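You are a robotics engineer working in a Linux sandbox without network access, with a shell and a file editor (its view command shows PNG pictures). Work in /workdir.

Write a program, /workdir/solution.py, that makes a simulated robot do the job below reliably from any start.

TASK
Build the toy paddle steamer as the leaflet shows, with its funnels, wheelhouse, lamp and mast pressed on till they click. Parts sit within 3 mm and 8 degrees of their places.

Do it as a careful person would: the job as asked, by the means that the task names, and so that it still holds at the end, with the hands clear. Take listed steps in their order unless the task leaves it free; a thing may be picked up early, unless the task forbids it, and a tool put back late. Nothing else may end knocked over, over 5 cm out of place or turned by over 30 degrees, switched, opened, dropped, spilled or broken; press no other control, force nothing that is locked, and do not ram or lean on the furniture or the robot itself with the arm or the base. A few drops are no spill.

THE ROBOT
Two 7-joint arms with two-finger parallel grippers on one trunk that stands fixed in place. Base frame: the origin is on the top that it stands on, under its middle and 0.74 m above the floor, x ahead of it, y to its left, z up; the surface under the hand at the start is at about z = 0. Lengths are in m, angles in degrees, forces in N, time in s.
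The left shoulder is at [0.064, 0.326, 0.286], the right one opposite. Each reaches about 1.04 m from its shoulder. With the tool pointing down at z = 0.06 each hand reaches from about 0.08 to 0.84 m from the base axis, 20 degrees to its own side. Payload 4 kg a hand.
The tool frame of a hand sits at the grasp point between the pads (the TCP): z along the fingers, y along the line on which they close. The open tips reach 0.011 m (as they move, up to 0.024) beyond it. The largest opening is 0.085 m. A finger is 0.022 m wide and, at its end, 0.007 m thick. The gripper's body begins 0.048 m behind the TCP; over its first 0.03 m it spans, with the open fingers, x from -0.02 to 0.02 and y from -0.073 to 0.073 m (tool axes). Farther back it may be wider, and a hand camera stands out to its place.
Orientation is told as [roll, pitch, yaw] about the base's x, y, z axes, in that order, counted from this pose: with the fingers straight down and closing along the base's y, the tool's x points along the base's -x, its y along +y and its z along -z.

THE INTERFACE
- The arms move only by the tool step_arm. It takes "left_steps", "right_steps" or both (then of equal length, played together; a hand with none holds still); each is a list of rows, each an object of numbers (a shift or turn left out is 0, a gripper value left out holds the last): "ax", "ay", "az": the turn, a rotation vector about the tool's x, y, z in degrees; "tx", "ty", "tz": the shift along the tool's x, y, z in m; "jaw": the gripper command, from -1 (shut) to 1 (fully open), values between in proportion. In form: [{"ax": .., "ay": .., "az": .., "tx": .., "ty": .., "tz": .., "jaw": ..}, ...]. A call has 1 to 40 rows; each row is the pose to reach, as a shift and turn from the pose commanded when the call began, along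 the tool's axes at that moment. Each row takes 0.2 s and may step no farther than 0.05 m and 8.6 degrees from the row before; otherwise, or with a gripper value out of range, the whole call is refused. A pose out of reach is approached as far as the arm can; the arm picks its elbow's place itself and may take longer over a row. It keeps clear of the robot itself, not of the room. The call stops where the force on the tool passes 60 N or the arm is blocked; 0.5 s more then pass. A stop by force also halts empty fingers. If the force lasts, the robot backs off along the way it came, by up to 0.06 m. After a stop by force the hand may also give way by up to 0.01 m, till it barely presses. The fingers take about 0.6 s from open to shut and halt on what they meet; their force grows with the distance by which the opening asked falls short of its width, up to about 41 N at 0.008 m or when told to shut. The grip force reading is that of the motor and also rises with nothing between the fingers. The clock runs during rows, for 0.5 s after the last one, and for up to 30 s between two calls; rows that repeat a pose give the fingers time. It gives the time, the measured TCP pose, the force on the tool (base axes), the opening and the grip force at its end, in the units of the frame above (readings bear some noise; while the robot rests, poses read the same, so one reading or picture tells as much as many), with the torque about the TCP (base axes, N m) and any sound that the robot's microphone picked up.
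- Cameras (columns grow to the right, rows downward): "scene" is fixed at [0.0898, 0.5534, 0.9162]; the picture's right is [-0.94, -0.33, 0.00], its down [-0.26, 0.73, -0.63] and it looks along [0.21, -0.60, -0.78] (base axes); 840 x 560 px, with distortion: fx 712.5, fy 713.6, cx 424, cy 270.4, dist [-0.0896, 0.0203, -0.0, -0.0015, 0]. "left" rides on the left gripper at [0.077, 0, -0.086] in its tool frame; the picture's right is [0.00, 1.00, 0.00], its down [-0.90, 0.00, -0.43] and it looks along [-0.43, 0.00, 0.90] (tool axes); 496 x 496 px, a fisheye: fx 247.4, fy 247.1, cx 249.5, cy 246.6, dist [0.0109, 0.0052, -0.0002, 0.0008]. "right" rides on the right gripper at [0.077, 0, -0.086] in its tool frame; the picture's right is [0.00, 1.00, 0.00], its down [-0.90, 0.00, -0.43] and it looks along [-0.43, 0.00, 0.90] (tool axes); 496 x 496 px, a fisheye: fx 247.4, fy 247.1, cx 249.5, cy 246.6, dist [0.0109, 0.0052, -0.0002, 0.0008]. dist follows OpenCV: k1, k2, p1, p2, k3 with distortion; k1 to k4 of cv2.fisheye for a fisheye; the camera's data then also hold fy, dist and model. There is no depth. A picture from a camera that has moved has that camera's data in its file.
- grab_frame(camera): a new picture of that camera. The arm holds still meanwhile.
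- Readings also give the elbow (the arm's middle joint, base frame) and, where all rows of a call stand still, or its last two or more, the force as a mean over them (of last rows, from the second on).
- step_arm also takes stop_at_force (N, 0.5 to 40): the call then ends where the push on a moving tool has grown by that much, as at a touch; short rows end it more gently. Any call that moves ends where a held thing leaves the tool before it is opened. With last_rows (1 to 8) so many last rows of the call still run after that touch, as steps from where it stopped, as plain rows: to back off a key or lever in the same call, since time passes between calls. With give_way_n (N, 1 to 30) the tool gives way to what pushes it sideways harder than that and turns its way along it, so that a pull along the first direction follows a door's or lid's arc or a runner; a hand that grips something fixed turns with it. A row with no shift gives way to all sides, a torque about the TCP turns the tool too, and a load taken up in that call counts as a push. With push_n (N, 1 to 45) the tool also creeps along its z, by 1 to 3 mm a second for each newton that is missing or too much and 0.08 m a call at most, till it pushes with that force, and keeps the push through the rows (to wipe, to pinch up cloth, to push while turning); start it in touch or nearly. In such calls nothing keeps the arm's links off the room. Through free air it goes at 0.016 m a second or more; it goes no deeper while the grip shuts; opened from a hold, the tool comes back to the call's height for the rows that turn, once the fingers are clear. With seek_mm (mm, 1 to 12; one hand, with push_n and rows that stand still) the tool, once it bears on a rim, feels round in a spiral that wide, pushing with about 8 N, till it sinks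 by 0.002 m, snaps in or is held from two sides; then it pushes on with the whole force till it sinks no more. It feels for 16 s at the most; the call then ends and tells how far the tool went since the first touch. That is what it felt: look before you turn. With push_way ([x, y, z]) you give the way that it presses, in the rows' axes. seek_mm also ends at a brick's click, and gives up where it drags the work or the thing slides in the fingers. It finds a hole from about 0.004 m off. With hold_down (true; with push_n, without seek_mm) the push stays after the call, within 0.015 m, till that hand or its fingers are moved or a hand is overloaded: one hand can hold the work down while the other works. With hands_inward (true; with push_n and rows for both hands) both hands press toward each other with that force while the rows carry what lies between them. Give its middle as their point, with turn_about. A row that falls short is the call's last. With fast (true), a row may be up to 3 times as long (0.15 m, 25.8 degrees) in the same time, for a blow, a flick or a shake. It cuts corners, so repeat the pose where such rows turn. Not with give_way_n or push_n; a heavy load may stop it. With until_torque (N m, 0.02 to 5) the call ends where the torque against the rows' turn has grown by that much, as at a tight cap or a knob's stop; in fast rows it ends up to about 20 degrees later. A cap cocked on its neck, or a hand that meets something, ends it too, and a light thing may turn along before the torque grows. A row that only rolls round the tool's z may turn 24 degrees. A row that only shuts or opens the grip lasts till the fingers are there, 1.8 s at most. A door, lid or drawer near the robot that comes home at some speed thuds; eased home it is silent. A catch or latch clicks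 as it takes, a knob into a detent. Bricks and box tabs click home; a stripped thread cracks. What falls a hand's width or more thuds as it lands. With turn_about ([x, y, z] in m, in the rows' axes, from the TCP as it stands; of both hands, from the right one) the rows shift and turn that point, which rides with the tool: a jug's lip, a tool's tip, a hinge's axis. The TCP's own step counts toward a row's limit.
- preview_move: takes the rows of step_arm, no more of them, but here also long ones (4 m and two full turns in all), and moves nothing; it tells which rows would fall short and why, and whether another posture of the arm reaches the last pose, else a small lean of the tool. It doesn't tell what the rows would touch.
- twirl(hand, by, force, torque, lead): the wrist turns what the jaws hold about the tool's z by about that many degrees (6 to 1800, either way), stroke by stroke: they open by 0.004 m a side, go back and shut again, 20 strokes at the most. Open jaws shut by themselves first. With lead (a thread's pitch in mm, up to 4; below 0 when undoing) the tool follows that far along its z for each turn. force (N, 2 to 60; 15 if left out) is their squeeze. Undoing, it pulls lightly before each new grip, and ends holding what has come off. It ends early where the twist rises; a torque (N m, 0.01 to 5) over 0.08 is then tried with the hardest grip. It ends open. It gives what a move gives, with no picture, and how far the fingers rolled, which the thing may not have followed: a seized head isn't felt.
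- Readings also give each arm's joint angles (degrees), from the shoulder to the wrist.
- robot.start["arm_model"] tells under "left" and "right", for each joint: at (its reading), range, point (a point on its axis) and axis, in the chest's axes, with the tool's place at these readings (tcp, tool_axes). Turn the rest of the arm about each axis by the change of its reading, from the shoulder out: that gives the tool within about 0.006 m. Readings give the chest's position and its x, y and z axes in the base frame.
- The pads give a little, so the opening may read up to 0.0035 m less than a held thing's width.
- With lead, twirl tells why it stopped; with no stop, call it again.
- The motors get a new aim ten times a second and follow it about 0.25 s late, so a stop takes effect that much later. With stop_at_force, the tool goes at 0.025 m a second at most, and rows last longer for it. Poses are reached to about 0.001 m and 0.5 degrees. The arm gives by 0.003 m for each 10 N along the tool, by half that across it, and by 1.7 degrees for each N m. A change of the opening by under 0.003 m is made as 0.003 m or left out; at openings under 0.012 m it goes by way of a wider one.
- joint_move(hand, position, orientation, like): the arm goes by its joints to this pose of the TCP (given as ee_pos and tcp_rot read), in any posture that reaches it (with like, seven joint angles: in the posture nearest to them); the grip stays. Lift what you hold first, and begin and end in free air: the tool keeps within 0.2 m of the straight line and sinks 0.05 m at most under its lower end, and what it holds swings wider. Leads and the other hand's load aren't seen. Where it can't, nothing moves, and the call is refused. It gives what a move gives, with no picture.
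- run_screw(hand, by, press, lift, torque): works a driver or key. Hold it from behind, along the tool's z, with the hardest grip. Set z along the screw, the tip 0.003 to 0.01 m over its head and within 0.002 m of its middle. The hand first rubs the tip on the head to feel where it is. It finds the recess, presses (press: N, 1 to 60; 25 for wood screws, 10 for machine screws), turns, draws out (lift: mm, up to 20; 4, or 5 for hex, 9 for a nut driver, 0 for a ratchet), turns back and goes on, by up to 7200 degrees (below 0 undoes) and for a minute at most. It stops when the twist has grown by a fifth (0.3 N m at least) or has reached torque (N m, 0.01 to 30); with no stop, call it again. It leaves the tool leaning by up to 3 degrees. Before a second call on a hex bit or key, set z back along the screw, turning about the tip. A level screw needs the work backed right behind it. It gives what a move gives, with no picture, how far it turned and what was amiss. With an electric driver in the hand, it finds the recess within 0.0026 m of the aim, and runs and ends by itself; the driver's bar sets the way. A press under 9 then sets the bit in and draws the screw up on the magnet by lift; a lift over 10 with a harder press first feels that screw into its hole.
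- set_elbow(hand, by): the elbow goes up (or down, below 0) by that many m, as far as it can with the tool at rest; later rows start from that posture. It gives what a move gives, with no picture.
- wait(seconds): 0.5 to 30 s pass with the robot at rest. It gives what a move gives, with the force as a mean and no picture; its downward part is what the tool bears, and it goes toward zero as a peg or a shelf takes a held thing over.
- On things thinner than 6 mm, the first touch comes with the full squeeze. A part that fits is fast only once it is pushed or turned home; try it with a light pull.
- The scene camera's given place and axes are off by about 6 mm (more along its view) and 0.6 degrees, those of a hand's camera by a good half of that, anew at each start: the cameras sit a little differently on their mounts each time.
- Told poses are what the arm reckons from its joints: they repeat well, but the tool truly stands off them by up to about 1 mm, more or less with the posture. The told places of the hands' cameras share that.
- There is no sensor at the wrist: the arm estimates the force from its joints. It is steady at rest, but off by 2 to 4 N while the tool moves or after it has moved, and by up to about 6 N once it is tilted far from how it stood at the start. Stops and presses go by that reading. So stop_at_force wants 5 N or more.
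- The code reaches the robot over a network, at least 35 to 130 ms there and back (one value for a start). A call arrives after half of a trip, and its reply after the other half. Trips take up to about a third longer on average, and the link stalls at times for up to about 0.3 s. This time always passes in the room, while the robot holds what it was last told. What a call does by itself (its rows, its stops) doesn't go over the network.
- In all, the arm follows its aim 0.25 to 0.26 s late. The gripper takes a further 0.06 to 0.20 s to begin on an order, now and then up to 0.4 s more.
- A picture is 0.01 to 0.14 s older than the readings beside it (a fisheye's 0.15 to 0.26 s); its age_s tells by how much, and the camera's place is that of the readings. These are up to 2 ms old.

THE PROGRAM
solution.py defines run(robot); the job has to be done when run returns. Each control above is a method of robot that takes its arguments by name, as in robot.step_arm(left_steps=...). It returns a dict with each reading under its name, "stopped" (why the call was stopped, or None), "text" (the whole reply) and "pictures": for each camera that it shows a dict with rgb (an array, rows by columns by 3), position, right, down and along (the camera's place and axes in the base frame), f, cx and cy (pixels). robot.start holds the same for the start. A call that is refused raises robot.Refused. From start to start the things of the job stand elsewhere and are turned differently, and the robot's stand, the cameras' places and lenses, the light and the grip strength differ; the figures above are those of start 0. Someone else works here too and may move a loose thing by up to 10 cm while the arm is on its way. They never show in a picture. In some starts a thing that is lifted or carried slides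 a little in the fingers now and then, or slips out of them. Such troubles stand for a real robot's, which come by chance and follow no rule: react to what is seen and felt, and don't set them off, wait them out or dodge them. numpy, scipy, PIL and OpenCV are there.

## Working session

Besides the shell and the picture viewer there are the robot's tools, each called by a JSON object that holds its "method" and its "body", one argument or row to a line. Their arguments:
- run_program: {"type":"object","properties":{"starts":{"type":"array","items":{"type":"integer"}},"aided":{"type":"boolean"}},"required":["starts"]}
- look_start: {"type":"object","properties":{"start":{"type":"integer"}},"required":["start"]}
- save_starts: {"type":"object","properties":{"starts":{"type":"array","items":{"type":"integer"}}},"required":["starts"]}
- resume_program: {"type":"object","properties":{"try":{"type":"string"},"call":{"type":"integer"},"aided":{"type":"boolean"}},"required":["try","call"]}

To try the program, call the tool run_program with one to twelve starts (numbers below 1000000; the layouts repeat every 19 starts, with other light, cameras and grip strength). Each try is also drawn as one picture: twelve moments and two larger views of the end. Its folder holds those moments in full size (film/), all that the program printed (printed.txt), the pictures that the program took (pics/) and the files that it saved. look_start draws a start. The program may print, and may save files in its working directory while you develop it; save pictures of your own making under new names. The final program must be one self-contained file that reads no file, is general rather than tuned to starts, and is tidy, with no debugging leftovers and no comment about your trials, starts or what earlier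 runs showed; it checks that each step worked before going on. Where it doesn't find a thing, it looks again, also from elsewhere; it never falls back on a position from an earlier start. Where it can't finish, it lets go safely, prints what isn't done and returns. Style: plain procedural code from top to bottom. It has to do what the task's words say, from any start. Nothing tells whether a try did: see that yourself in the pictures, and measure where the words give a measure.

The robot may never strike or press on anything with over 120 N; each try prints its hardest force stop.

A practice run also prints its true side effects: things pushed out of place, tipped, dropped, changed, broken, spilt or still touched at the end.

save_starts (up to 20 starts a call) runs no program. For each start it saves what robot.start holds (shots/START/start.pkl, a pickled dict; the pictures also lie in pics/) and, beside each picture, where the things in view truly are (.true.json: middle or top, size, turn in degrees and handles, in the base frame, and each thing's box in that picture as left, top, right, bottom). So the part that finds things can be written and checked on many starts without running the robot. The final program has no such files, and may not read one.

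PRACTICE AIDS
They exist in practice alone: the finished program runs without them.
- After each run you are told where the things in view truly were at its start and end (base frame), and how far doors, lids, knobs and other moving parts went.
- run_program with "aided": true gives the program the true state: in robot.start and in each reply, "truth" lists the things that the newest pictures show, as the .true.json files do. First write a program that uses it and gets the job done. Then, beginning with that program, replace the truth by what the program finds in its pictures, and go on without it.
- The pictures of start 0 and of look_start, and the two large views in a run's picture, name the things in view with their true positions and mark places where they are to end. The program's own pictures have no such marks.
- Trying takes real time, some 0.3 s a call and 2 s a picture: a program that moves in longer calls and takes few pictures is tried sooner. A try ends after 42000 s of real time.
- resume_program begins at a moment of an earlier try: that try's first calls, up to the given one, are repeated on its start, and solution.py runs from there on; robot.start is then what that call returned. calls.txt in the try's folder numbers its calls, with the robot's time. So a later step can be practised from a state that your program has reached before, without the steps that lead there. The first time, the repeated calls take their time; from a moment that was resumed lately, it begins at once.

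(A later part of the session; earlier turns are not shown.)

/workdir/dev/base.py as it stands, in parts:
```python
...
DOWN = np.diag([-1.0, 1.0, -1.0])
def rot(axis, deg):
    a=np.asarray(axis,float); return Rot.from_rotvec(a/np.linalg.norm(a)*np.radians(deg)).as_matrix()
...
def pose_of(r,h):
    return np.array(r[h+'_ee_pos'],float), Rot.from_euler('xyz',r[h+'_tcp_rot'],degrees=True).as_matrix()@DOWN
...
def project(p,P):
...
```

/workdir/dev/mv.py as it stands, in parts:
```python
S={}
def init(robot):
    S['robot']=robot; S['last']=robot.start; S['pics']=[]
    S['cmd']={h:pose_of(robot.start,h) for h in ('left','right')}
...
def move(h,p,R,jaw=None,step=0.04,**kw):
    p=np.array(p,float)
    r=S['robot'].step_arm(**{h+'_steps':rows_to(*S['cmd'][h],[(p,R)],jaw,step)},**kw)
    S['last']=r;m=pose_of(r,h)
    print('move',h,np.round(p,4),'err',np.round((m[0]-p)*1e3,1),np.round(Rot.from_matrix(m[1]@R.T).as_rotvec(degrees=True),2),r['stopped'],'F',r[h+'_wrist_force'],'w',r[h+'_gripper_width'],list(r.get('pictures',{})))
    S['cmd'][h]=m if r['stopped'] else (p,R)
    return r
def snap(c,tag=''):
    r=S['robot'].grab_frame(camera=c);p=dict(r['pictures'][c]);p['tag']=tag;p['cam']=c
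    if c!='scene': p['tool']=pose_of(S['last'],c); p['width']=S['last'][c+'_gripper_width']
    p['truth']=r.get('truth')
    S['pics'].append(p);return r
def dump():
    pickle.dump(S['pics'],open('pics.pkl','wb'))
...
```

{"method": "run_program", "body": {
  "starts": [0],
  "aided": true
}}

```text
start 0: the program ran to its end; ended at 32 s after 44 calls; force stops 0; side effects: none; picture: runs/003_start0/film.png
truly, at the start (base frame, m): paddle wheel axle middle [0.271, 0.216, 0.037], turned 93.0 degrees; main deck middle [0.455, -0.025, 0.025], turned -90.0 degrees; boat saloon middle [0.25, -0.02, 0.022], turned -90.0 degrees; upper deck middle [0.231, -0.327, 0.018], turned 115.0 degrees; funnel top middle [0.465, 0.363, 0.006], turned 30.0 degrees; funnel top middle [0.383, -0.247, 0.015], turned -78.0 degrees; wheelhouse roof middle [0.219, 0.289, 0.014], turned -124.0 degrees; lifeboat middle [0.269, -0.144, 0.016], turned 53.0 degrees; lifebuoy ring middle [0.284, 0.103, 0.014], turned 102.0 degrees; lifebuoy ring middle [0.328, -0.199, 0.014], turned -55.0 degrees; cargo barrel middle [0.384, -0.379, 0.019], turned 125.0 degrees; boat flag middle [0.313, -0.328, 0.019], turned -86.0 degrees; boat funnel middle [0.41, 0.18, 0.021], turned -31.0 degrees; boat funnel middle [0.415, -0.199, 0.021], turned 114.0 degrees; boat wheelhouse middle [0.434, 0.238, 0.024], turned -168.0 degrees; boat lamp middle [0.491, 0.138, 0.017], turned 159.0 degrees
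truly, at the end (base frame, m): paddle wheel axle middle [0.271, 0.216, 0.037], turned 93.0 degrees; main deck middle [0.455, -0.025, 0.025], turned -90.0 degrees; boat saloon middle [0.25, -0.02, 0.022], turned -90.0 degrees; upper deck middle [0.231, -0.327, 0.018], turned 115.0 degrees; funnel top middle [0.465, 0.363, 0.006], turned 30.0 degrees; funnel top middle [0.383, -0.247, 0.015], turned -78.0 degrees; wheelhouse roof middle [0.219, 0.289, 0.014], turned -124.0 degrees; lifeboat middle [0.269, -0.144, 0.016], turned 53.0 degrees; lifebuoy ring middle [0.284, 0.103, 0.014], turned 102.0 degrees; lifebuoy ring middle [0.328, -0.199, 0.014], turned -55.0 degrees; cargo barrel middle [0.384, -0.379, 0.019], turned 125.0 degrees; boat flag middle [0.313, -0.328, 0.019], turned -86.0 degrees; boat funnel middle [0.41, 0.18, 0.021], turned -31.0 degrees; boat funnel middle [0.415, -0.199, 0.021], turned 114.0 degrees; boat wheelhouse middle [0.434, 0.238, 0.024], turned -168.0 degrees; boat lamp middle [0.491, 0.138, 0.017], turned 159.0 degrees
e F [0.3, -1.2, 0.1] w 0.0853 []
move right [ 0.5554 -0.074   0.1108] err [-0.3 -1.2 -0.7] [-0.08  0.2  -0.16] None F [-0.6, 1.3, 0.5] w 0.0853 []
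move right [0.5554 0.004  0.1108] err [-0.6 -0.1 -0.3] [-0.16  0.2  -0.12] None F [-1.8, -1.2, 1.4] w 0.0853 []
move right [0.5554 0.082  0.1108] err [-0.1 -0.1  0.6] [-0.16  0.3  -0.12] None F [1.1, 0.0, -0.6] w 0.0853 []
move right [0.5554 0.159  0.1108] err [ 0.1 -0.2  0.3] [-0.08 -0.1  -0.16] None F [1.3, 0.7, -0.7] w 0.0853 []
clock: 19.3
left_ee_pos: [0.4575, 0.2944, 0.3448]
left_tcp_rot: [0.0, -0.1, 0.1]
left_wrist_force: [0.1, 0.0, 0.5]
left_ft_torque: [0.0, 0.12, -0.11]
left_gripper_width: 0.0853
left_grip_force: 0.1
left_joint angles: [133.0, -44.6, 76.8, 87.5, 44.1, 100.9, 129.2]
left_elbow: [0.266, 0.536, 0.5901]
right_ee_pos: [0.5555, 0.1588, 0.1111]
right_tcp_rot: [-0.1, -38.1, -0.1]
right_wrist_force: [1.3, 0.7, -0.7]
right_ft_torque: [-0.18, -0.02, -0.1]
right_gripper_width: 0.0853
right_grip_force: 0.2
right_joint angles: [61.5, 51.3, 6.6, 76.7, 44.7, 39.5, 89.4]
right_elbow: [0.2218, -0.043, 0.5479]
right joints allow a turn about the tool's z of: [340.0, -100.0]
chest position: [0.0, -0.0002, 0.2857]
chest axes: [[1.0, 0.0, 0.0], [0.0, 1.0, 0.0], [0.0, 0.0, 1.0]]
dict_keys(['stopped', 'text', 'clock', 'left_ee_pos', 'left_tcp_rot', 'left_wrist_force', 'left_ft_torque', 'left_gripper_width', 'left_grip_force', 'left_joint angles', 'left_elbow', 'right_ee_pos', 'right_tcp_rot', 'right_wrist_force', 'right_ft_torque', 'right_gripper_width', 'right_grip_force', 'right_joint angles', 'right_elbow', "right joints allow a turn about the tool's z of", 'chest position', 'chest axes', 'truth', 'pictures'])
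taken
dict_keys(['stopped', 'text', 'taken', 'truth', 'pictures'])
move right [0.427 0.    0.214] err [-0.2 -0.1 -0.4] [-0.1 -0.   0.2] None F [-0.2, 1.5, 0.4] w 0.0853 []
move right [0.357 0.    0.154] err [-0.4 -0.1 -0.4] [-0.2 -0.1  0.1] None F [0.6, 0.9, 1.3] w 0.0853 []
move right [ 0.437 -0.1    0.154] err [-0.2  0.1 -0.2] [-0.   0.1  0.2] None F [-0.1, 1.6, 0.2] w 0.0853 []
move right [0.437 0.05  0.154] err [-0.1  0.6 -0.1] [-0.4 -0.   0.2] None F [-1.8, 0.3, 1.8] w 0.0853 []
move right [ 0.277 -0.3    0.114] err [-0.5  0.4  0.1] [ 0.  -0.1  0. ] None F [1.4, 1.1, 0.0] w 0.0853 []
move right [ 0.407 -0.3    0.164] err [ 0.1  0.2 -0.7] [-0.1  0.1  0.1] None F [0.4, 3.0, -0.4] w 0.0853 []
move right [ 0.407 -0.33   0.074] err [-0.2  0.6 -0.2] [-0.1  0.1  0.1] None F [-0.5, 0.0, 1.4] w 0.0853 []
```

```bash
cd /workdir && ls runs/003_start0 runs/003_start0/film; head -20 runs/003_start0/calls.txt; head -16 runs/003_start0/printed.txt; python3 - <<'E'
import sys; sys.path.insert(0,'dev')
from base import *
P=pickle.load(open('runs/003_start0/pics.pkl','rb'))
u=np.array([0.137,0,0.27]);L=np.linalg.norm(u);u/=L
W=np.zeros((3*520,5*400,3),np.uint8)
i=0
for row,f in enumerate([0.74,0.45,0.17]):
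    for y in [-0.155,-0.078,0,0.078,0.155][::(1 if row%2==0 else -1)]:
        t=np.array([0.543,y*1.03+0.004,0])+f*L*u
        a,b=np.meshgrid(np.linspace(.044,-.044,400),np.linspace(.057,-.057,520))
        uv=project(P[i],t+a[...,None]*Y+b[...,None]*u).astype(np.float32)
        c=int(round(2-y/0.078))
        W[row*520:row*520+520,c*400:c*400+400]=cv2.remap(P[i]['rgb'],uv[...,0],uv[...,1],cv2.INTER_CUBIC)
        i+=1
cv2.imwrite('pics/leaf.png',W[...,::-1])
E
```

```text
runs/003_start0:
calls.txt
film
film.png
pics
pics.pkl
printed.txt
solution.py

runs/003_start0/film:
00_0s.png
01_6s.png
02_6s.png
03_11s.png
04_11s.png
05_17s.png
06_17s.png
07_22s.png
08_22s.png
09_29s.png
10_29s.png
11_32s.png
1 1.6 s step_arm
2 1.6 s grab_frame
3 2.6 s step_arm
4 2.7 s grab_frame
5 3.6 s step_arm
6 3.7 s grab_frame
7 4.6 s step_arm
8 4.7 s grab_frame
9 5.7 s step_arm
10 5.7 s grab_frame
11 6.9 s step_arm
12 6.9 s grab_frame
13 7.9 s step_arm
14 7.9 s grab_frame
15 9.7 s step_arm
16 9.7 s grab_frame
17 10.8 s step_arm
18 10.9 s grab_frame
19 11.8 s step_arm
20 11.9 s grab_frame
move right [ 0.6335 -0.151   0.2647] err [-0.3  0.3 -0.1] [-0.16  0.1  -0.12] None F [-0.4, -1.6, 0.6] w 0.0853 []
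move right [ 0.6335 -0.074   0.2647] err [0.4 0.1 0.5] [-0.31 -0.1  -0.15] None F [0.4, -0.6, 0.5] w 0.0853 []
move right [0.6335 0.004  0.2647] err [-0.3 -0.3 -0.4] [-0.39 -0.   -0.21] None F [0.3, -2.4, 1.5] w 0.0853 []
move right [0.6335 0.082  0.2647] err [-0.4  0.   0.3] [-0.39 -0.   -0.11] None F [-0.4, -0.4, 2.4] w 0.0853 []
move right [0.6335 0.159  0.2647] err [ 0.1 -0.4 -0. ] [-0.39 -0.   -0.11] None F [-0.7, 0.8, -0.1] w 0.0853 []
move right [0.5938 0.159  0.1864] err [-0.3  0.1  0.6] [-0.24 -0.3   0.01] None F [0.4, -1.1, 0.6] w 0.0853 []
move right [0.5938 0.082  0.1864] err [-0.3 -0.2  0.4] [-0.08 -0.2   0.14] None F [-0.5, 0.5, 0.5] w 0.0853 []
move right [0.5938 0.004  0.1864] err [ 0.5  0.8 -0.4] [-0.24 -0.1  -0.08] None F [0.1, -0.7, 1.4] w 0.0853 []
move right [ 0.5938 -0.074   0.1864] err [-0.1 -0.1  0.1] [-0.16 -0.1  -0.02] None F [0.2, 1.0, 0.2] w 0.0853 []
move right [ 0.5938 -0.151   0.1864] err [-0.5  0.7  0.4] [-0.08 -0.1   0.04] None F [-1.6, 1.3, -1.5] w 0.0853 []
move right [ 0.5554 -0.151   0.1108] err [-0.   0.5 -0.3] [-0.08 -0.   -0.06] None F [0.3, -1.2, 0.1] w 0.0853 []
move right [ 0.5554 -0.074   0.1108] err [-0.3 -1.2 -0.7] [-0.08  0.2  -0.16] None F [-0.6, 1.3, 0.5] w 0.0853 []
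move right [0.5554 0.004  0.1108] err [-0.6 -0.1 -0.3] [-0.16  0.2  -0.12] None F [-1.8, -1.2, 1.4] w 0.0853 []
move right [0.5554 0.082  0.1108] err [-0.1 -0.1  0.6] [-0.16  0.3  -0.12] None F [1.1, 0.0, -0.6] w 0.0853 []
move right [0.5554 0.159  0.1108] err [ 0.1 -0.2  0.3] [-0.08 -0.1  -0.16] None F [1.3, 0.7, -0.7] w 0.0853 []
clock: 19.3
```

View /workdir/pics/leaf.png

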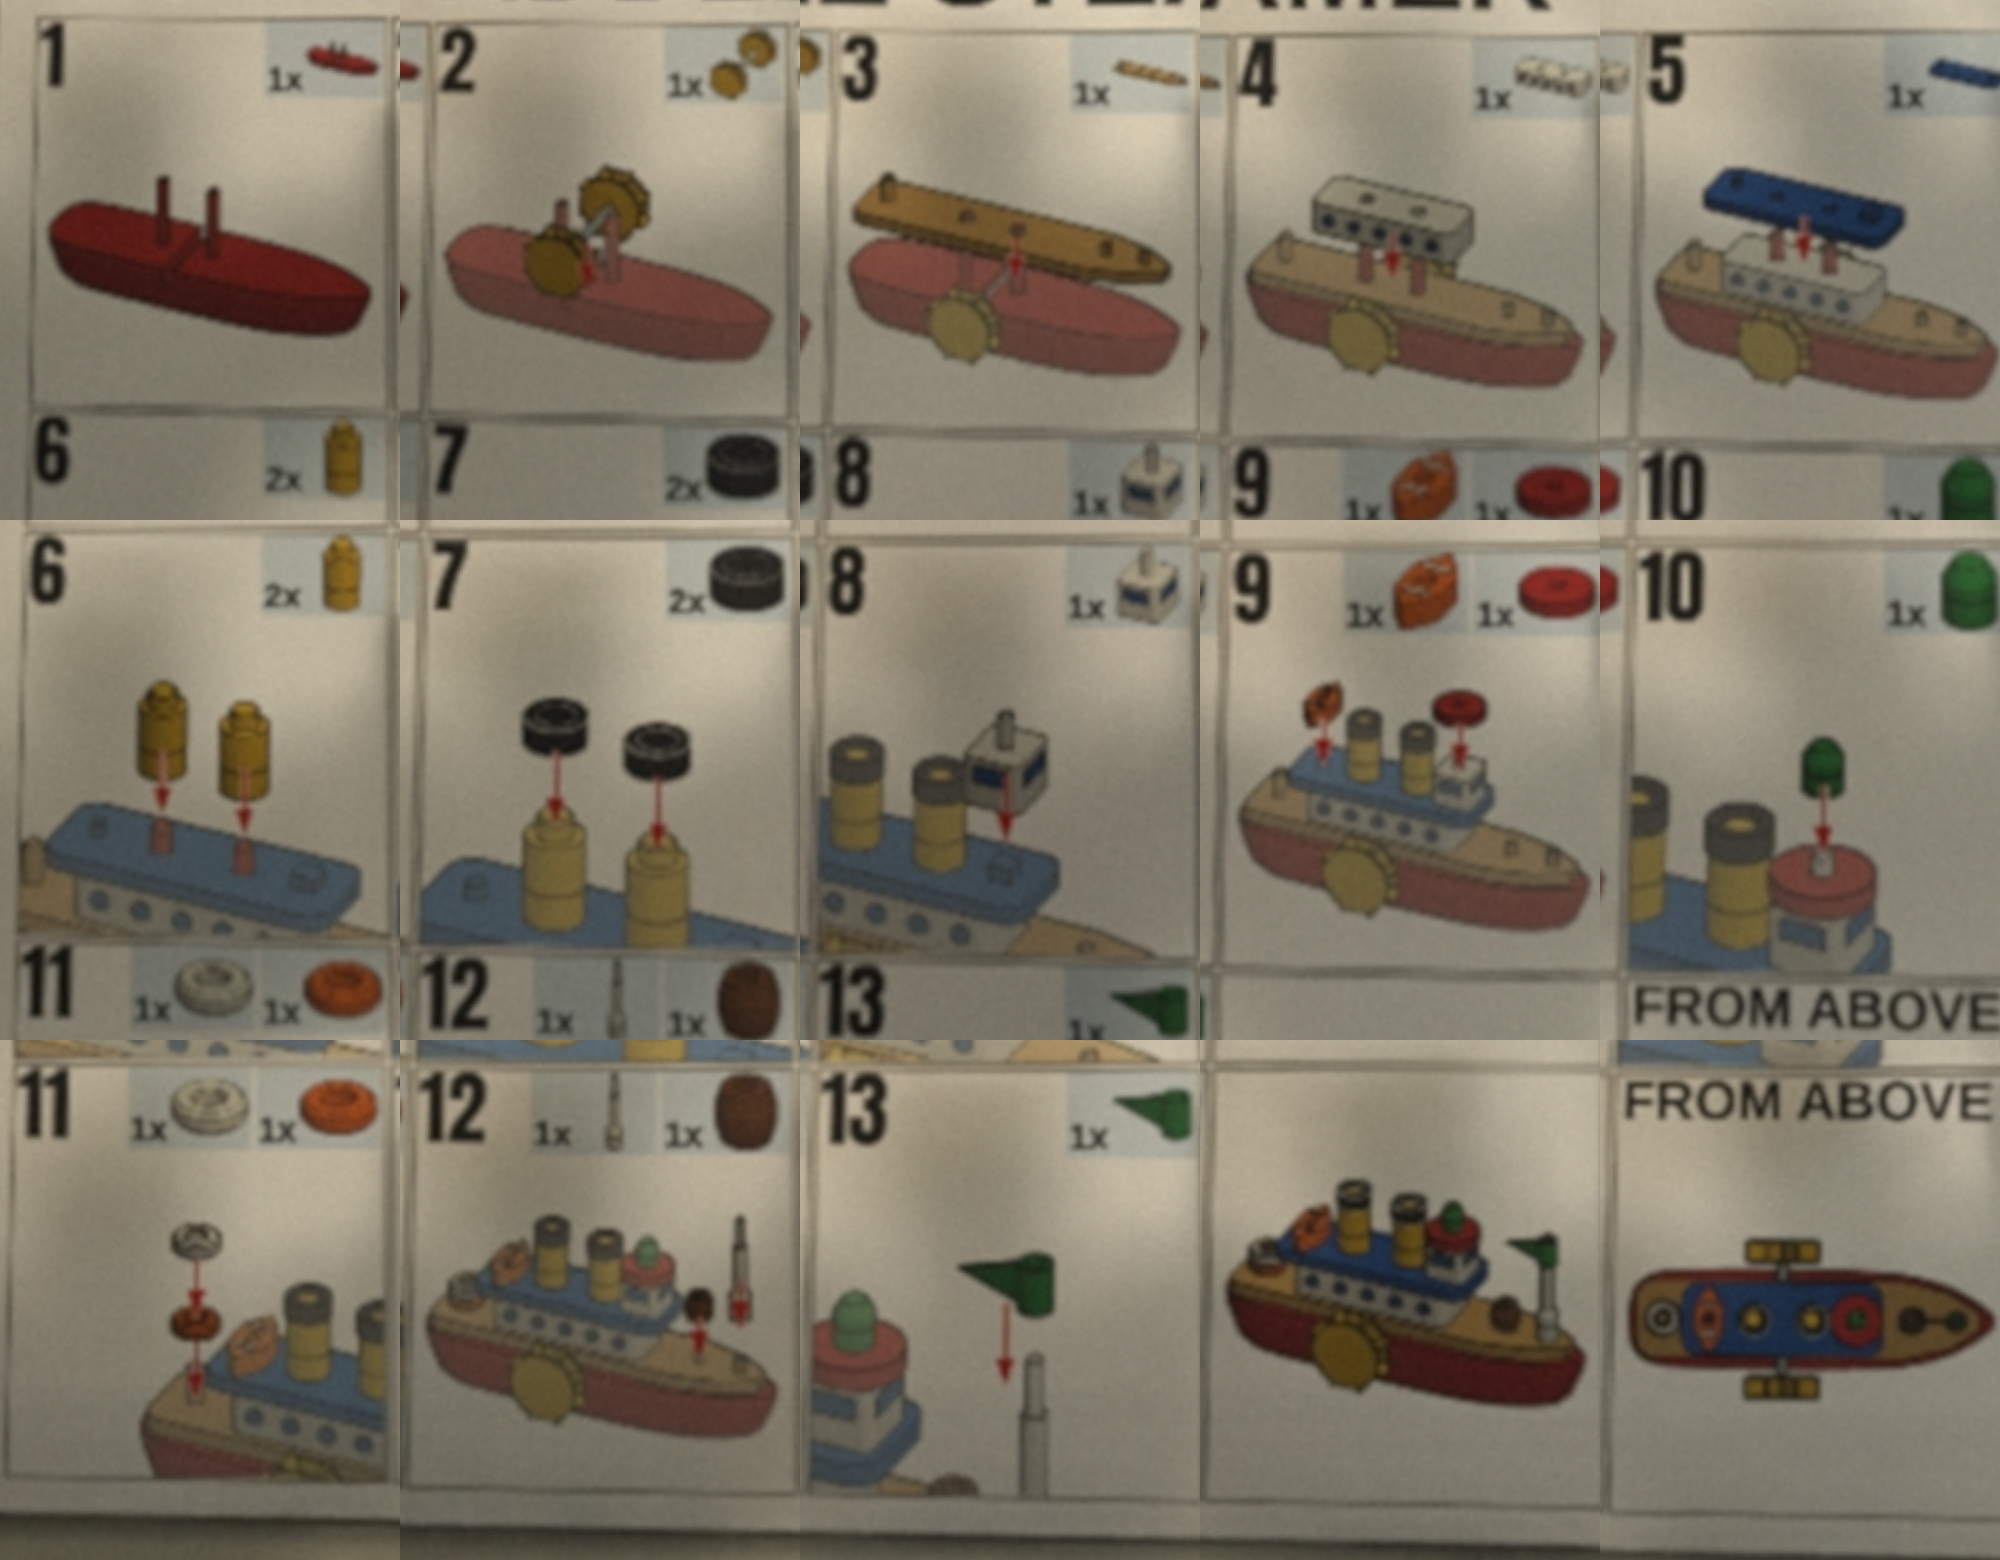

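View /workdir/runs/003_start0/film.png

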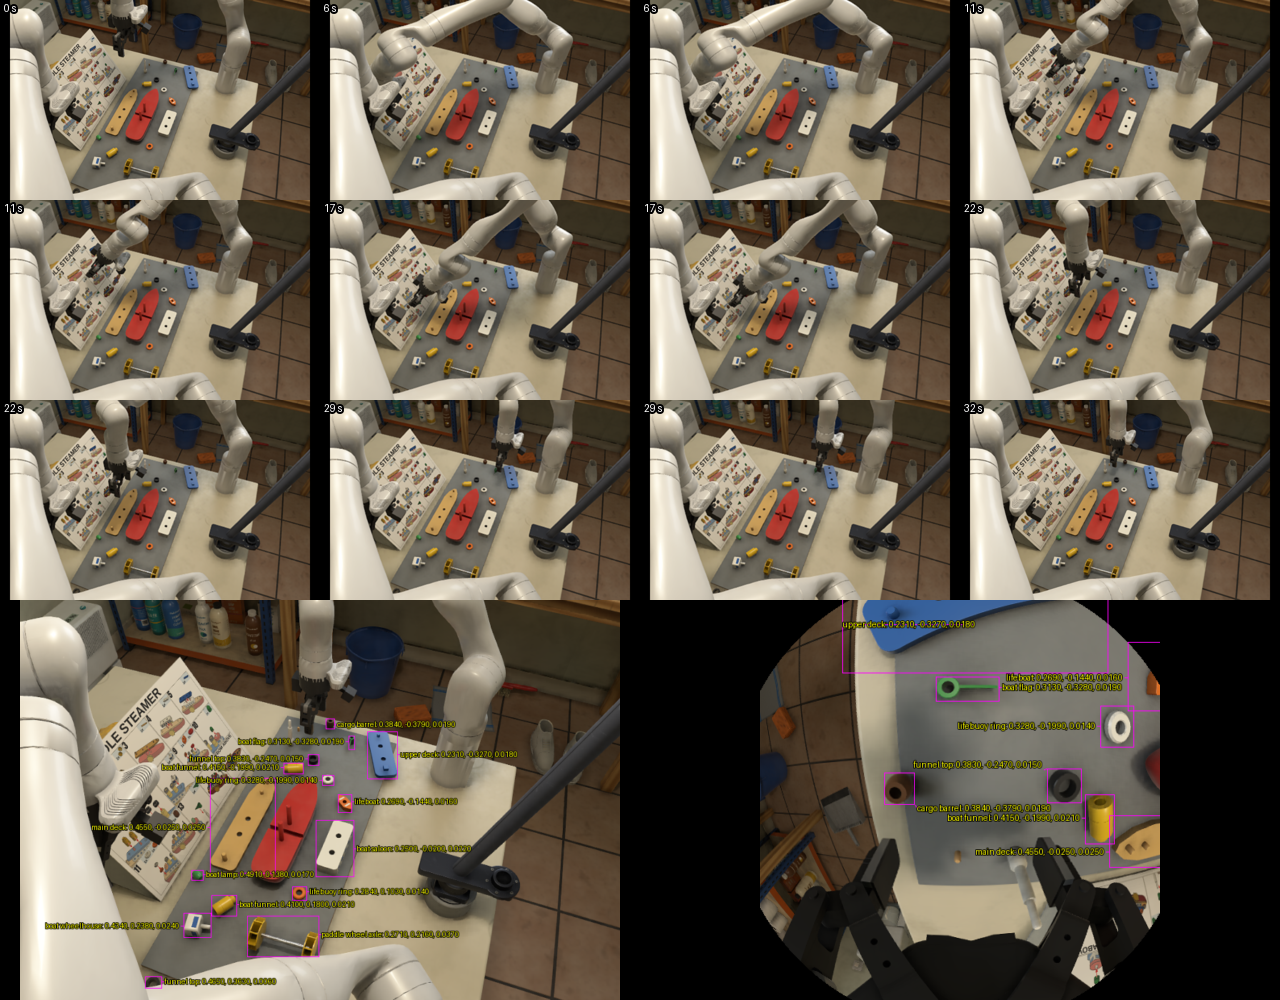

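```bash
cd /workdir && cat > dev/show.py <<'E'
import sys,pickle,cv2,numpy as np
def sheet(ims,cols,out,scale=1):
    ims=[cv2.resize(i,None,fx=scale,fy=scale,interpolation=cv2.INTER_CUBIC) if scale!=1 else i for i in ims]
    h=max(i.shape[0] for i in ims);w=max(i.shape[1] for i in ims)
    rows=-(-len(ims)//cols);W=np.zeros((rows*h,cols*w,3),np.uint8)
    for k,i in enumerate(ims): W[k//cols*h:k//cols*h+i.shape[0],k%cols*w:k%cols*w+i.shape[1]]=i
    cv2.imwrite(out,W[...,::-1])
E
python3 - <<'E'
import sys; sys.path.insert(0,'dev')
from show import *
P=pickle.load(open('runs/003_start0/pics.pkl','rb'))
sheet([p['rgb'] for p in P[16:]],3,'pics/a.png',1.3)
print(P[-1]['truth'])
E
```

```text
[{'name': 'paddle wheel axle', 'centre': [0.271, 0.216, 0.037], 'size': [0.055, 0.12, 0.055], 'yaw': 93.0, 'tilt': 0, 'foot_top_z': [0.009, 0.064]}, {'name': 'main deck', 'centre': [0.455, -0.025, 0.025], 'size': [0.258, 0.058, 0.032], 'yaw': -90.0, 'tilt': 0, 'foot_top_z': [0.009, 0.041]}, {'name': 'boat saloon', 'centre': [0.25, -0.02, 0.022], 'size': [0.12, 0.046, 0.026], 'yaw': -90.0, 'tilt': 0, 'foot_top_z': [0.009, 0.035]}, {'name': 'upper deck', 'centre': [0.231, -0.327, 0.018], 'size': [0.152, 0.054, 0.017], 'yaw': 115.0, 'tilt': 0, 'foot_top_z': [0.009, 0.026]}, {'name': 'funnel top', 'centre': [0.465, 0.363, 0.006], 'size': [0.026, 0.025, 0.012], 'yaw': 30.0, 'tilt': 0, 'foot_top_z': [0.0, 0.012]}, {'name': 'funnel top', 'centre': [0.383, -0.247, 0.015], 'size': [0.026, 0.025, 0.012], 'yaw': -78.0, 'tilt': 0, 'foot_top_z': [0.009, 0.021]}, {'name': 'wheelhouse roof', 'centre': [0.219, 0.289, 0.014], 'size': [0.04, 0.04, 0.009], 'yaw': -124.0, 'tilt': 0, 'foot_top_z': [0.009, 0.018]}, {'name': 'lifeboat', 'centre': [0.269, -0.144, 0.016], 'size': [0.022, 0.05, 0.013], 'yaw':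 53.0, 'tilt': 0, 'foot_top_z': [0.009, 0.022]}, {'name': 'lifebuoy ring', 'centre': [0.284, 0.103, 0.014], 'size': [0.028, 0.026, 0.009], 'yaw': 102.0, 'tilt': 0, 'foot_top_z': [0.009, 0.018]}, {'name': 'lifebuoy ring', 'centre': [0.328, -0.199, 0.014], 'size': [0.028, 0.026, 0.009], 'yaw': -55.0, 'tilt': 0, 'foot_top_z': [0.009, 0.018]}, {'name': 'cargo barrel', 'centre': [0.384, -0.379, 0.019], 'size': [0.021, 0.021, 0.02], 'yaw': 125.0, 'tilt': 0, 'foot_top_z': [0.009, 0.029]}, {'name': 'boat flag', 'centre': [0.313, -0.328, 0.019], 'size': [0.039, 0.014, 0.02], 'yaw': -86.0, 'tilt': 0, 'foot_top_z': [0.009, 0.029]}, {'name': 'boat funnel', 'centre': [0.41, 0.18, 0.021], 'size': [0.024, 0.023, 0.045], 'yaw': -31.0, 'tilt': 90, 'foot_top_z': [0.009, 0.032]}, {'name': 'boat funnel', 'centre': [0.415, -0.199, 0.021], 'size': [0.024, 0.023, 0.045], 'yaw': 114.0, 'tilt': 90, 'foot_top_z': [0.009, 0.032]}, {'name': 'boat wheelhouse', 'centre': [0.434, 0.238, 0.024], 'size': [0.03, 0.034, 0.044], 'yaw': -168.0, 'tilt': 90, 'foot_top_z': [0.009, 0.039]}, {'name': 'boat lamp', 'centre': [0.491, 0.138, 0.017], 'size': [0.016, 0.016, 0.02], 'yaw': 159.0, 'tilt': 90, 'foot_top_z': [0.009, 0.025]}]
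```

View /workdir/pics/a.png

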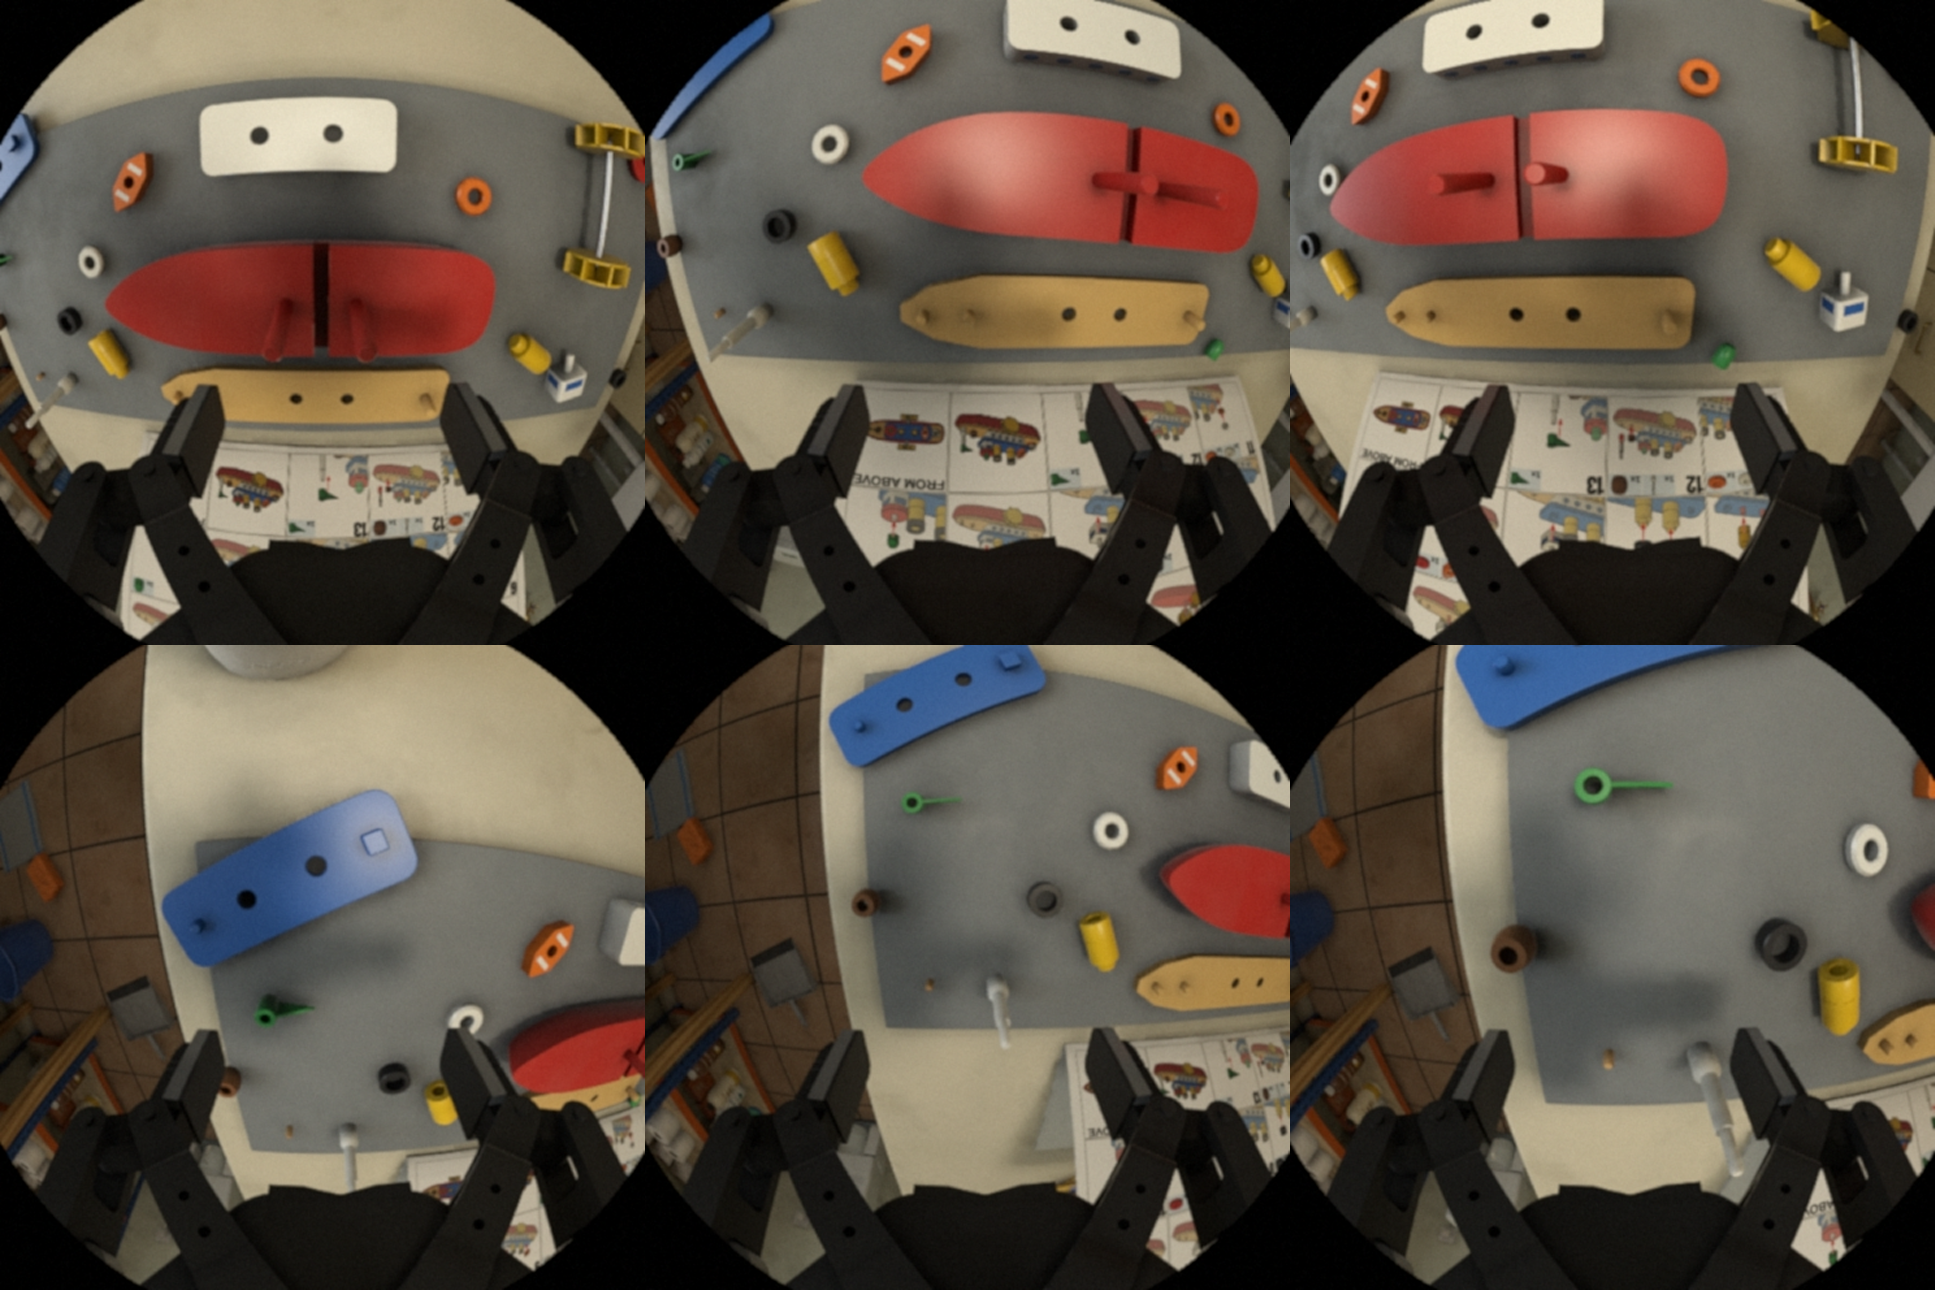

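```bash
cd /workdir && python3 - <<'E'
import sys; sys.path.insert(0,'dev')
from base import *
np.set_printoptions(precision=4,suppress=True)
for s in [0,1,5]:
  d=pickle.load(open(f'shots/{s}/start.pkl','rb'))
  for h in ['left','right']:
    m=d['arm_model'][h]
    R=np.eye(3);t=np.zeros(3);o=[]
    for a,p,ax in zip(m['at'],m['point'],m['axis']):
        o.append(np.r_[R@p+t,R@ax])
        Q=rot(ax,-a);t=t+R@(p-Q@np.array(p));R=R@Q
    if s==0: print(np.array(o))
    print(h,R@m['tcp']+t,(R@np.array(m['tool_axes']).T).T.ravel())
for s in range(19):
  d=pickle.load(open(f'shots/{s}/start.pkl','rb'))
  P=d['pictures']
  p,R=pose_of(d,'left');c=R.T@(P['left']['position']-p)
  print(s,d['left_ee_pos'],np.round(d['left_joint angles']),d['right_ee_pos'],np.round(d['right_joint angles']),P['scene']['position'],P['left']['f'],P['right']['f'],c,(R.T@P['left']['along'])[0].round(3),P['left']['rgb'].shape[0])
E
```

```text
[[ 0.06    0.33   -0.1283  0.      0.     -1.    ]
 [ 0.06    0.3354  0.     -0.0001  1.      0.    ]
 [ 0.06    0.3417  0.2104 -0.     -0.      1.    ]
 [ 0.0601  0.3353  0.4208 -0.      1.     -0.    ]
 [ 0.0601  0.3289  0.6292  0.0001 -0.      1.    ]
 [ 0.0601  0.3288  0.7352 -0.0001  1.      0.    ]
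 [ 0.0601  0.3286  0.9026  0.     -0.0001  1.    ]]
left [0.0601 0.3286 1.0447] [-1.     -0.0001  0.      0.0001 -1.     -0.0001  0.     -0.0001  1.    ]
[[ 0.06   -0.33   -0.1283  0.      0.      1.    ]
 [ 0.06   -0.3354  0.     -0.0001  1.      0.    ]
 [ 0.06   -0.3417  0.2104  0.      0.     -1.    ]
 [ 0.06   -0.3353  0.4208 -0.0001  1.     -0.    ]
 [ 0.06   -0.329   0.6292 -0.      0.     -1.    ]
 [ 0.06   -0.3288  0.7351 -0.0002  1.     -0.    ]
 [ 0.06   -0.3287  0.9025  0.      0.     -1.    ]]
right [ 0.06   -0.3287  1.0446] [-1.     -0.0001 -0.      0.0001 -1.     -0.     -0.     -0.      1.    ]
left [0.06   0.3286 1.0447] [-1. -0.  0.  0. -1.  0.  0.  0.  1.]
right [ 0.0599 -0.3286  1.0446] [-1. -0. -0.  0. -1. -0. -0. -0.  1.]
left [0.0599 0.3287 1.0446] [-1.      0.0001 -0.     -0.0001 -1.     -0.0001 -0.     -0.0001  1.    ]
right [ 0.0599 -0.3286  1.0446] [-1.     -0.     -0.0001  0.     -1.      0.     -0.0001  0.      1.    ]
0 [0.4575, 0.2944, 0.3448] [133. -45.  77.  88.  44. 101. 129.] [0.4483, -0.103, 0.3156] [ 11.  22. -28.  80.  10.  80. 140.] [0.0898 0.5534 0.9162] 247.4 247.4 [ 0.0747 -0.0006 -0.0856] -0.431 496
1 [0.4047, 0.2182, 0.332] [-13.  10. -37.  93.   6.  79. 155.] [0.3649, -0.0907, 0.3622] [ 22.  11. -19.  84.   4.  85. 138.] [-0.2353  1.2636  1.1246] 247.4 247.4 [ 0.0749 -0.0006 -0.0858] -0.432 496
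2 [0.4555, 0.2967, 0.2749] [-44.  34. -78.  95.  34.  79. 141.] [0.4405, -0.132, 0.31] [  1.  21. -37.  85.  13.  79. 140.] [-0.1647  0.4395  0.9397] 247.4 247.4 [ 0.0752 -0.0004 -0.0855] -0.429 496
3 [0.477, 0.2609, 0.2997] [-20.  21. -42.  87.  14.  77. 157.] [0.4406, -0.1325, 0.2832] [  1.  22. -38.  89.  14.  74. 140.] [-0.1413  0.4101  0.9047] 247.4 247.4 [ 0.0751 -0.0002 -0.0857] -0.431 496
4 [0.5148, 0.3582, 0.3025] [  36.   30.   66.   83.  -28.   84. -150.] [0.4413, -0.1288, 0.2644] [  2.  23. -36.  90.  14.  71. 139.] [-0.1385  0.0397  1.0905] 247.4 247.4 [ 0.0749 -0.0006 -0.0855] -0.429 496
5 [0.4035, 0.2212, 0.304] [-39.  30. -85.  97.  30.  82. 129.] [0.373, -0.0484, 0.3236] [ 34.  16. -11.  85.   3.  79. 135.] [0.042  0.0009 1.0721] 247.4 247.4 [ 0.0749 -0.0004 -0.0852] -0.429 496
6 [0.4294, 0.3329, 0.2745] [-54.  29. -79. 100.  30.  76. 149.] [0.3721, -0.0563, 0.3266] [ 33.  15. -11.  86.   3.  80. 136.] [ 0.0172 -0.0336  1.0929] 247.4 247.4 [ 0.0751 -0.0004 -0.0854] -0.432 496
7 [0.4598, 0.2901, 0.2794] [-41.  31. -72.  93.  30.  78. 144.] [0.4417, -0.1278, 0.3089] [  0.  22. -40.  84.  14.  79. 139.] [-0.2916  0.6719  1.0947] 247.4 247.4 [ 0.0749 -0.0003 -0.0854] -0.429 496
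8 [0.537, 0.3867, 0.2807] [  26.   32.   56.   81.  -26.   81. -150.] [0.3746, -0.0332, 0.3698] [ 42.  16.  -2.  76.   0.  88. 136.] [-0.3004  0.7295  1.1053] 247.4 247.4 [ 0.0749 -0.0003 -0.0852] -0.431 496
9 [0.359, 0.286, 0.347] [116. -35.  66. 102.  32.  93. 128.] [0.3619, -0.1016, 0.3564] [ 21.  10. -19.  87.   3.  84. 140.] [-0.0722  0.0493  1.0588] 247.4 247.4 [ 0.0749 -0.0005 -0.0857] -0.431 496
10 [0.4874, 0.3633, 0.2868] [  41.   29.   72.   91.  -28.   81. -147.] [0.3693, -0.0719, 0.3569] [ 29.  13. -14.  83.   3.  84. 137.] [-0.031  -0.0146  1.0424] 247.4 247.4 [ 0.0752 -0.0006 -0.0855] -0.431 496
11 [0.4855, 0.3396, 0.298] [  44.   27.   70.   90.  -26.   81. -152.] [0.3693, -0.0715, 0.369] [ 29.  13. -14.  81.   3.  87. 137.] [-0.7926 -1.016   1.1039] 247.4 247.4 [ 0.075  -0.0004 -0.0856] -0.429 496
12 [0.4058, 0.2163, 0.3085] [-14.  12. -39.  96.   7.  75. 154.] [0.4415, -0.1274, 0.307] [  2.  21. -37.  85.  13.  78. 140.] [-0.5747 -0.8378  0.8116] 247.4 247.4 [ 0.0752 -0.0003 -0.0855] -0.429 496
13 [0.5002, 0.378, 0.3479] [  33.   25.   62.   79.  -22.   89. -153.] [0.4428, -0.1249, 0.2689] [  3.  23. -36.  89.  14.  72. 138.] [-0.5829 -1.0484  1.2293] 247.4 247.4 [ 0.075  -0.0006 -0.0856] -0.431 496
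14 [0.4935, 0.4339, 0.3276] [  26.   26.   62.   82.  -23.   86. -144.] [0.4532, -0.074, 0.2986] [ 21.  24. -19.  79.   8.  78. 140.] [-0.1109  0.0359  1.0639] 247.4 247.4 [ 0.0749 -0.0001 -0.0853] -0.43 496
15 [0.3896, 0.2454, 0.3303] [-46.  33. -98.  96.  33.  89. 127.] [0.4397, -0.1338, 0.2621] [  1.  23. -38.  92.  15.  71. 139.] [-0.1324  0.3703  0.9406] 247.4 247.4 [ 0.0751 -0.0004 -0.0854] -0.43 496
16 [0.5125, 0.3609, 0.2783] [  22.   24.   39.   86.  -15.   75. -162.] [0.444, -0.1193, 0.2856] [  4.  23. -36.  87.  14.  75. 139.] [-0.1523 -0.0374  1.4031] 247.4 247.4 [ 0.0749 -0.0002 -0.0857] -0.429 496
17 [0.5069, 0.4091, 0.3101] [  28.   28.   61.   82.  -24.   84. -147.] [0.4504, -0.0923, 0.3168] [ 18.  22. -19.  79.   7.  80. 143.] [-0.6423  1.0512  1.1988] 247.4 247.4 [ 0.075  -0.0005 -0.0857] -0.431 496
18 [0.3625, 0.2827, 0.3327] [115. -32.  70. 104.  30.  89. 131.] [0.3749, -0.0326, 0.3255] [ 39.  17.  -6.  83.   2.  80. 135.] [-0.1589  0.4139  0.9573] 247.4 247.4 [ 0.0752 -0.0001 -0.0853] -0.429 496
```

```bash
cd /workdir && cat >> dev/mv.py <<'E'
def ik(h,p,R,swivel=0):
    s=1 if h=='right' else -1
    w=np.array(p)-0.3095*R[:,2]-np.array([0.06,-0.33*s,0.2857])
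    d=np.linalg.norm(w);a,b=0.4208,0.3143
    q4=np.arccos(np.clip((d*d-a*a-b*b)/(2*a*b),-1,1))
    q2=np.arccos(w[2]/d)-np.arctan2(b*np.sin(q4),a+b*np.cos(q4))
    U=Rot.from_rotvec(w/d*np.radians(swivel))*Rot.from_euler('ZY',[np.arctan2(w[1],w[0]),q2])
    e=U.as_euler('ZYZ')
    M=(U*Rot.from_euler('Y',q4)).inv()*Rot.from_matrix(R@np.diag([-1.,-1,1]))
    f=M.as_euler('ZYZ')
    return np.degrees([s*e[0],e[1],-s*e[2],q4,-s*f[0],f[1],-s*f[2]])
def jmove(h,p,R):
    p=np.array(p,float)
    for sw in (0,15,-15,30,-30):
        q=ik(h,p,R,sw)
        if abs(q[6])<168: break
    t0=S['last']['clock']
    try:
        r=S['robot'].joint_move(hand=h,position=list(map(float,p)),orientation=list(map(float,Rot.from_matrix(R@DOWN).as_euler('xyz',degrees=True))),like=list(map(float,q)))
    except S['robot'].Refused as e:
        print('refused',h,p,np.round(q),e);return None
    S['last']=r;m=pose_of(r,h)
    print('jmove',h,np.round(p,4),'err',np.round((m[0]-p)*1e3,1),np.round(Rot.from_matrix(m[1]@R.T).as_rotvec(degrees=True),2),r['stopped'],np.round(q),np.round(r[h+'_joint angles']),round(r['clock']-t0,1))
    S['cmd'][h]=m if r['stopped'] else (p,R)
    return r
def view(t,az,el,d,tilt=0):
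    # camera stands at azimuth az, el degrees off the vertical
    u=rot(Z,az)@X
    c=np.array(t)+d*(np.sin(np.radians(el))*u+np.cos(np.radians(el))*Z)
    R=rot(Z,az+180)@rot(Y,-tilt)@DOWN
    return c-R@np.array([0.075,0,-0.0855]),R
import time
def look(h,t,az,el,d,tilt=0,tag='',safe=0.19):
    p,R=view(t,az,el,d,tilt)
    p0,R0=S['cmd'][h]
    if p0[2]<safe-0.002: move(h,[p0[0],p0[1],safe],R0)
    if jmove(h,[p[0],p[1],max(p[2],safe)],R) is None: return
    if p[2]<safe: move(h,p,R)
    time.sleep(0.4)
    snap(h,tag)
E
cat > dev/e2.py <<'E'
def run(robot):
    init(robot)
    jmove('left',[0.3,0.5,0.3],DOWN)
    for az in (180,90,0,-90):
        look('right',(0.25,-0.02,0.035),az,25,0.14,0,'saloon')
        look('right',(0.355,0.0,0.05),az,25,0.2,0,'hull')
    look('right',(0.25,-0.02,0.035),-90,50,0.16,25,'saloon')
    look('right',(0.25,-0.02,0.035),90,0,0.16,-25,'saloon')
    look('right',(0.355,0.0,0.05),-140,60,0.22,25,'hull')
    look('right',(0.355,-0.12,0.04),180,55,0.17,20,'hull')
    look('right',(0.355,0.09,0.04),180,55,0.17,20,'hull')
    look('right',(0.455,-0.1,0.02),180,15,0.15,0,'deck')
    look('right',(0.455,-0.1,0.02),-90,30,0.16,0,'deck')
    look('right',(0.455,0.06,0.02),180,15,0.17,0,'deck')
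    look('right',(0.455,0.06,0.02),90,30,0.17,0,'deck')
    for az in (0,115,-65):
        look('right',(0.231,-0.327,0.018),az,25,0.14,0,'upper')
    for az in (180,-90,20):
        look('right',(0.313,-0.328,0.02),az,50,0.13,15,'flag')
    look('right',(0.384,-0.379,0.02),180,50,0.13,15,'barrel')
    look('right',(0.384,-0.379,0.02),-60,10,0.13,0,'barrel')
    look('right',(0.47,-0.3,0.05),180,60,0.16,25,'mast')
    look('right',(0.47,-0.3,0.05),-90,70,0.16,40,'mast')
    look('right',(0.415,-0.199,0.02),-150,50,0.13,15,'funnel')
    look('right',(0.269,-0.144,0.02),-130,50,0.13,15,'lifeboat')
    jmove('right',[0.35,-0.4,0.3],DOWN)
    for az in (180,90,0,-90):
        look('left',(0.25,-0.02,0.035),az,25,0.14,0,'saloon')
        look('left',(0.271,0.216,0.037),az,25,0.18,0,'axle')
    look('left',(0.25,-0.02,0.035),110,50,0.17,20,'saloon')
    look('left',(0.355,0.0,0.05),90,60,0.22,30,'hull')
    look('left',(0.434,0.238,0.024),180,45,0.14,10,'house')
    look('left',(0.434,0.238,0.024),90,50,0.14,15,'house')
    look('left',(0.434,0.238,0.024),35,50,0.14,10,'house')
    look('left',(0.491,0.138,0.017),110,30,0.15,0,'lamp')
    look('left',(0.491,0.138,0.017),180,30,0.15,0,'lamp')
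    look('left',(0.219,0.289,0.014),70,45,0.14,10,'roof')
    look('left',(0.465,0.363,0.006),120,45,0.13,10,'top')
    jmove('left',[0.33,0.1,0.25],DOWN)
    look('right',(0.30,0.1,0.31),-90,85,0.25,60,'hand')
    jmove('left',[0.33,0.1,0.25],rot(Z,90)@DOWN)
    time.sleep(.4);snap('right','hand')
    move('left',*S['cmd']['left'],jaw=-0.4)
    time.sleep(.4);snap('right','hand');snap('left','hand')
    move('left',*S['cmd']['left'],jaw=-1)
    time.sleep(.4);snap('right','hand');snap('left','hand')
    p,R=S['cmd']['left']
    for i in range(4): move('left',p,R)
    for i in range(8): move('left',p+X*0.0002*i,R)
    dump()
E
cat dev/base.py dev/mv.py dev/e2.py > solution.py
```

```text
(no output)
```

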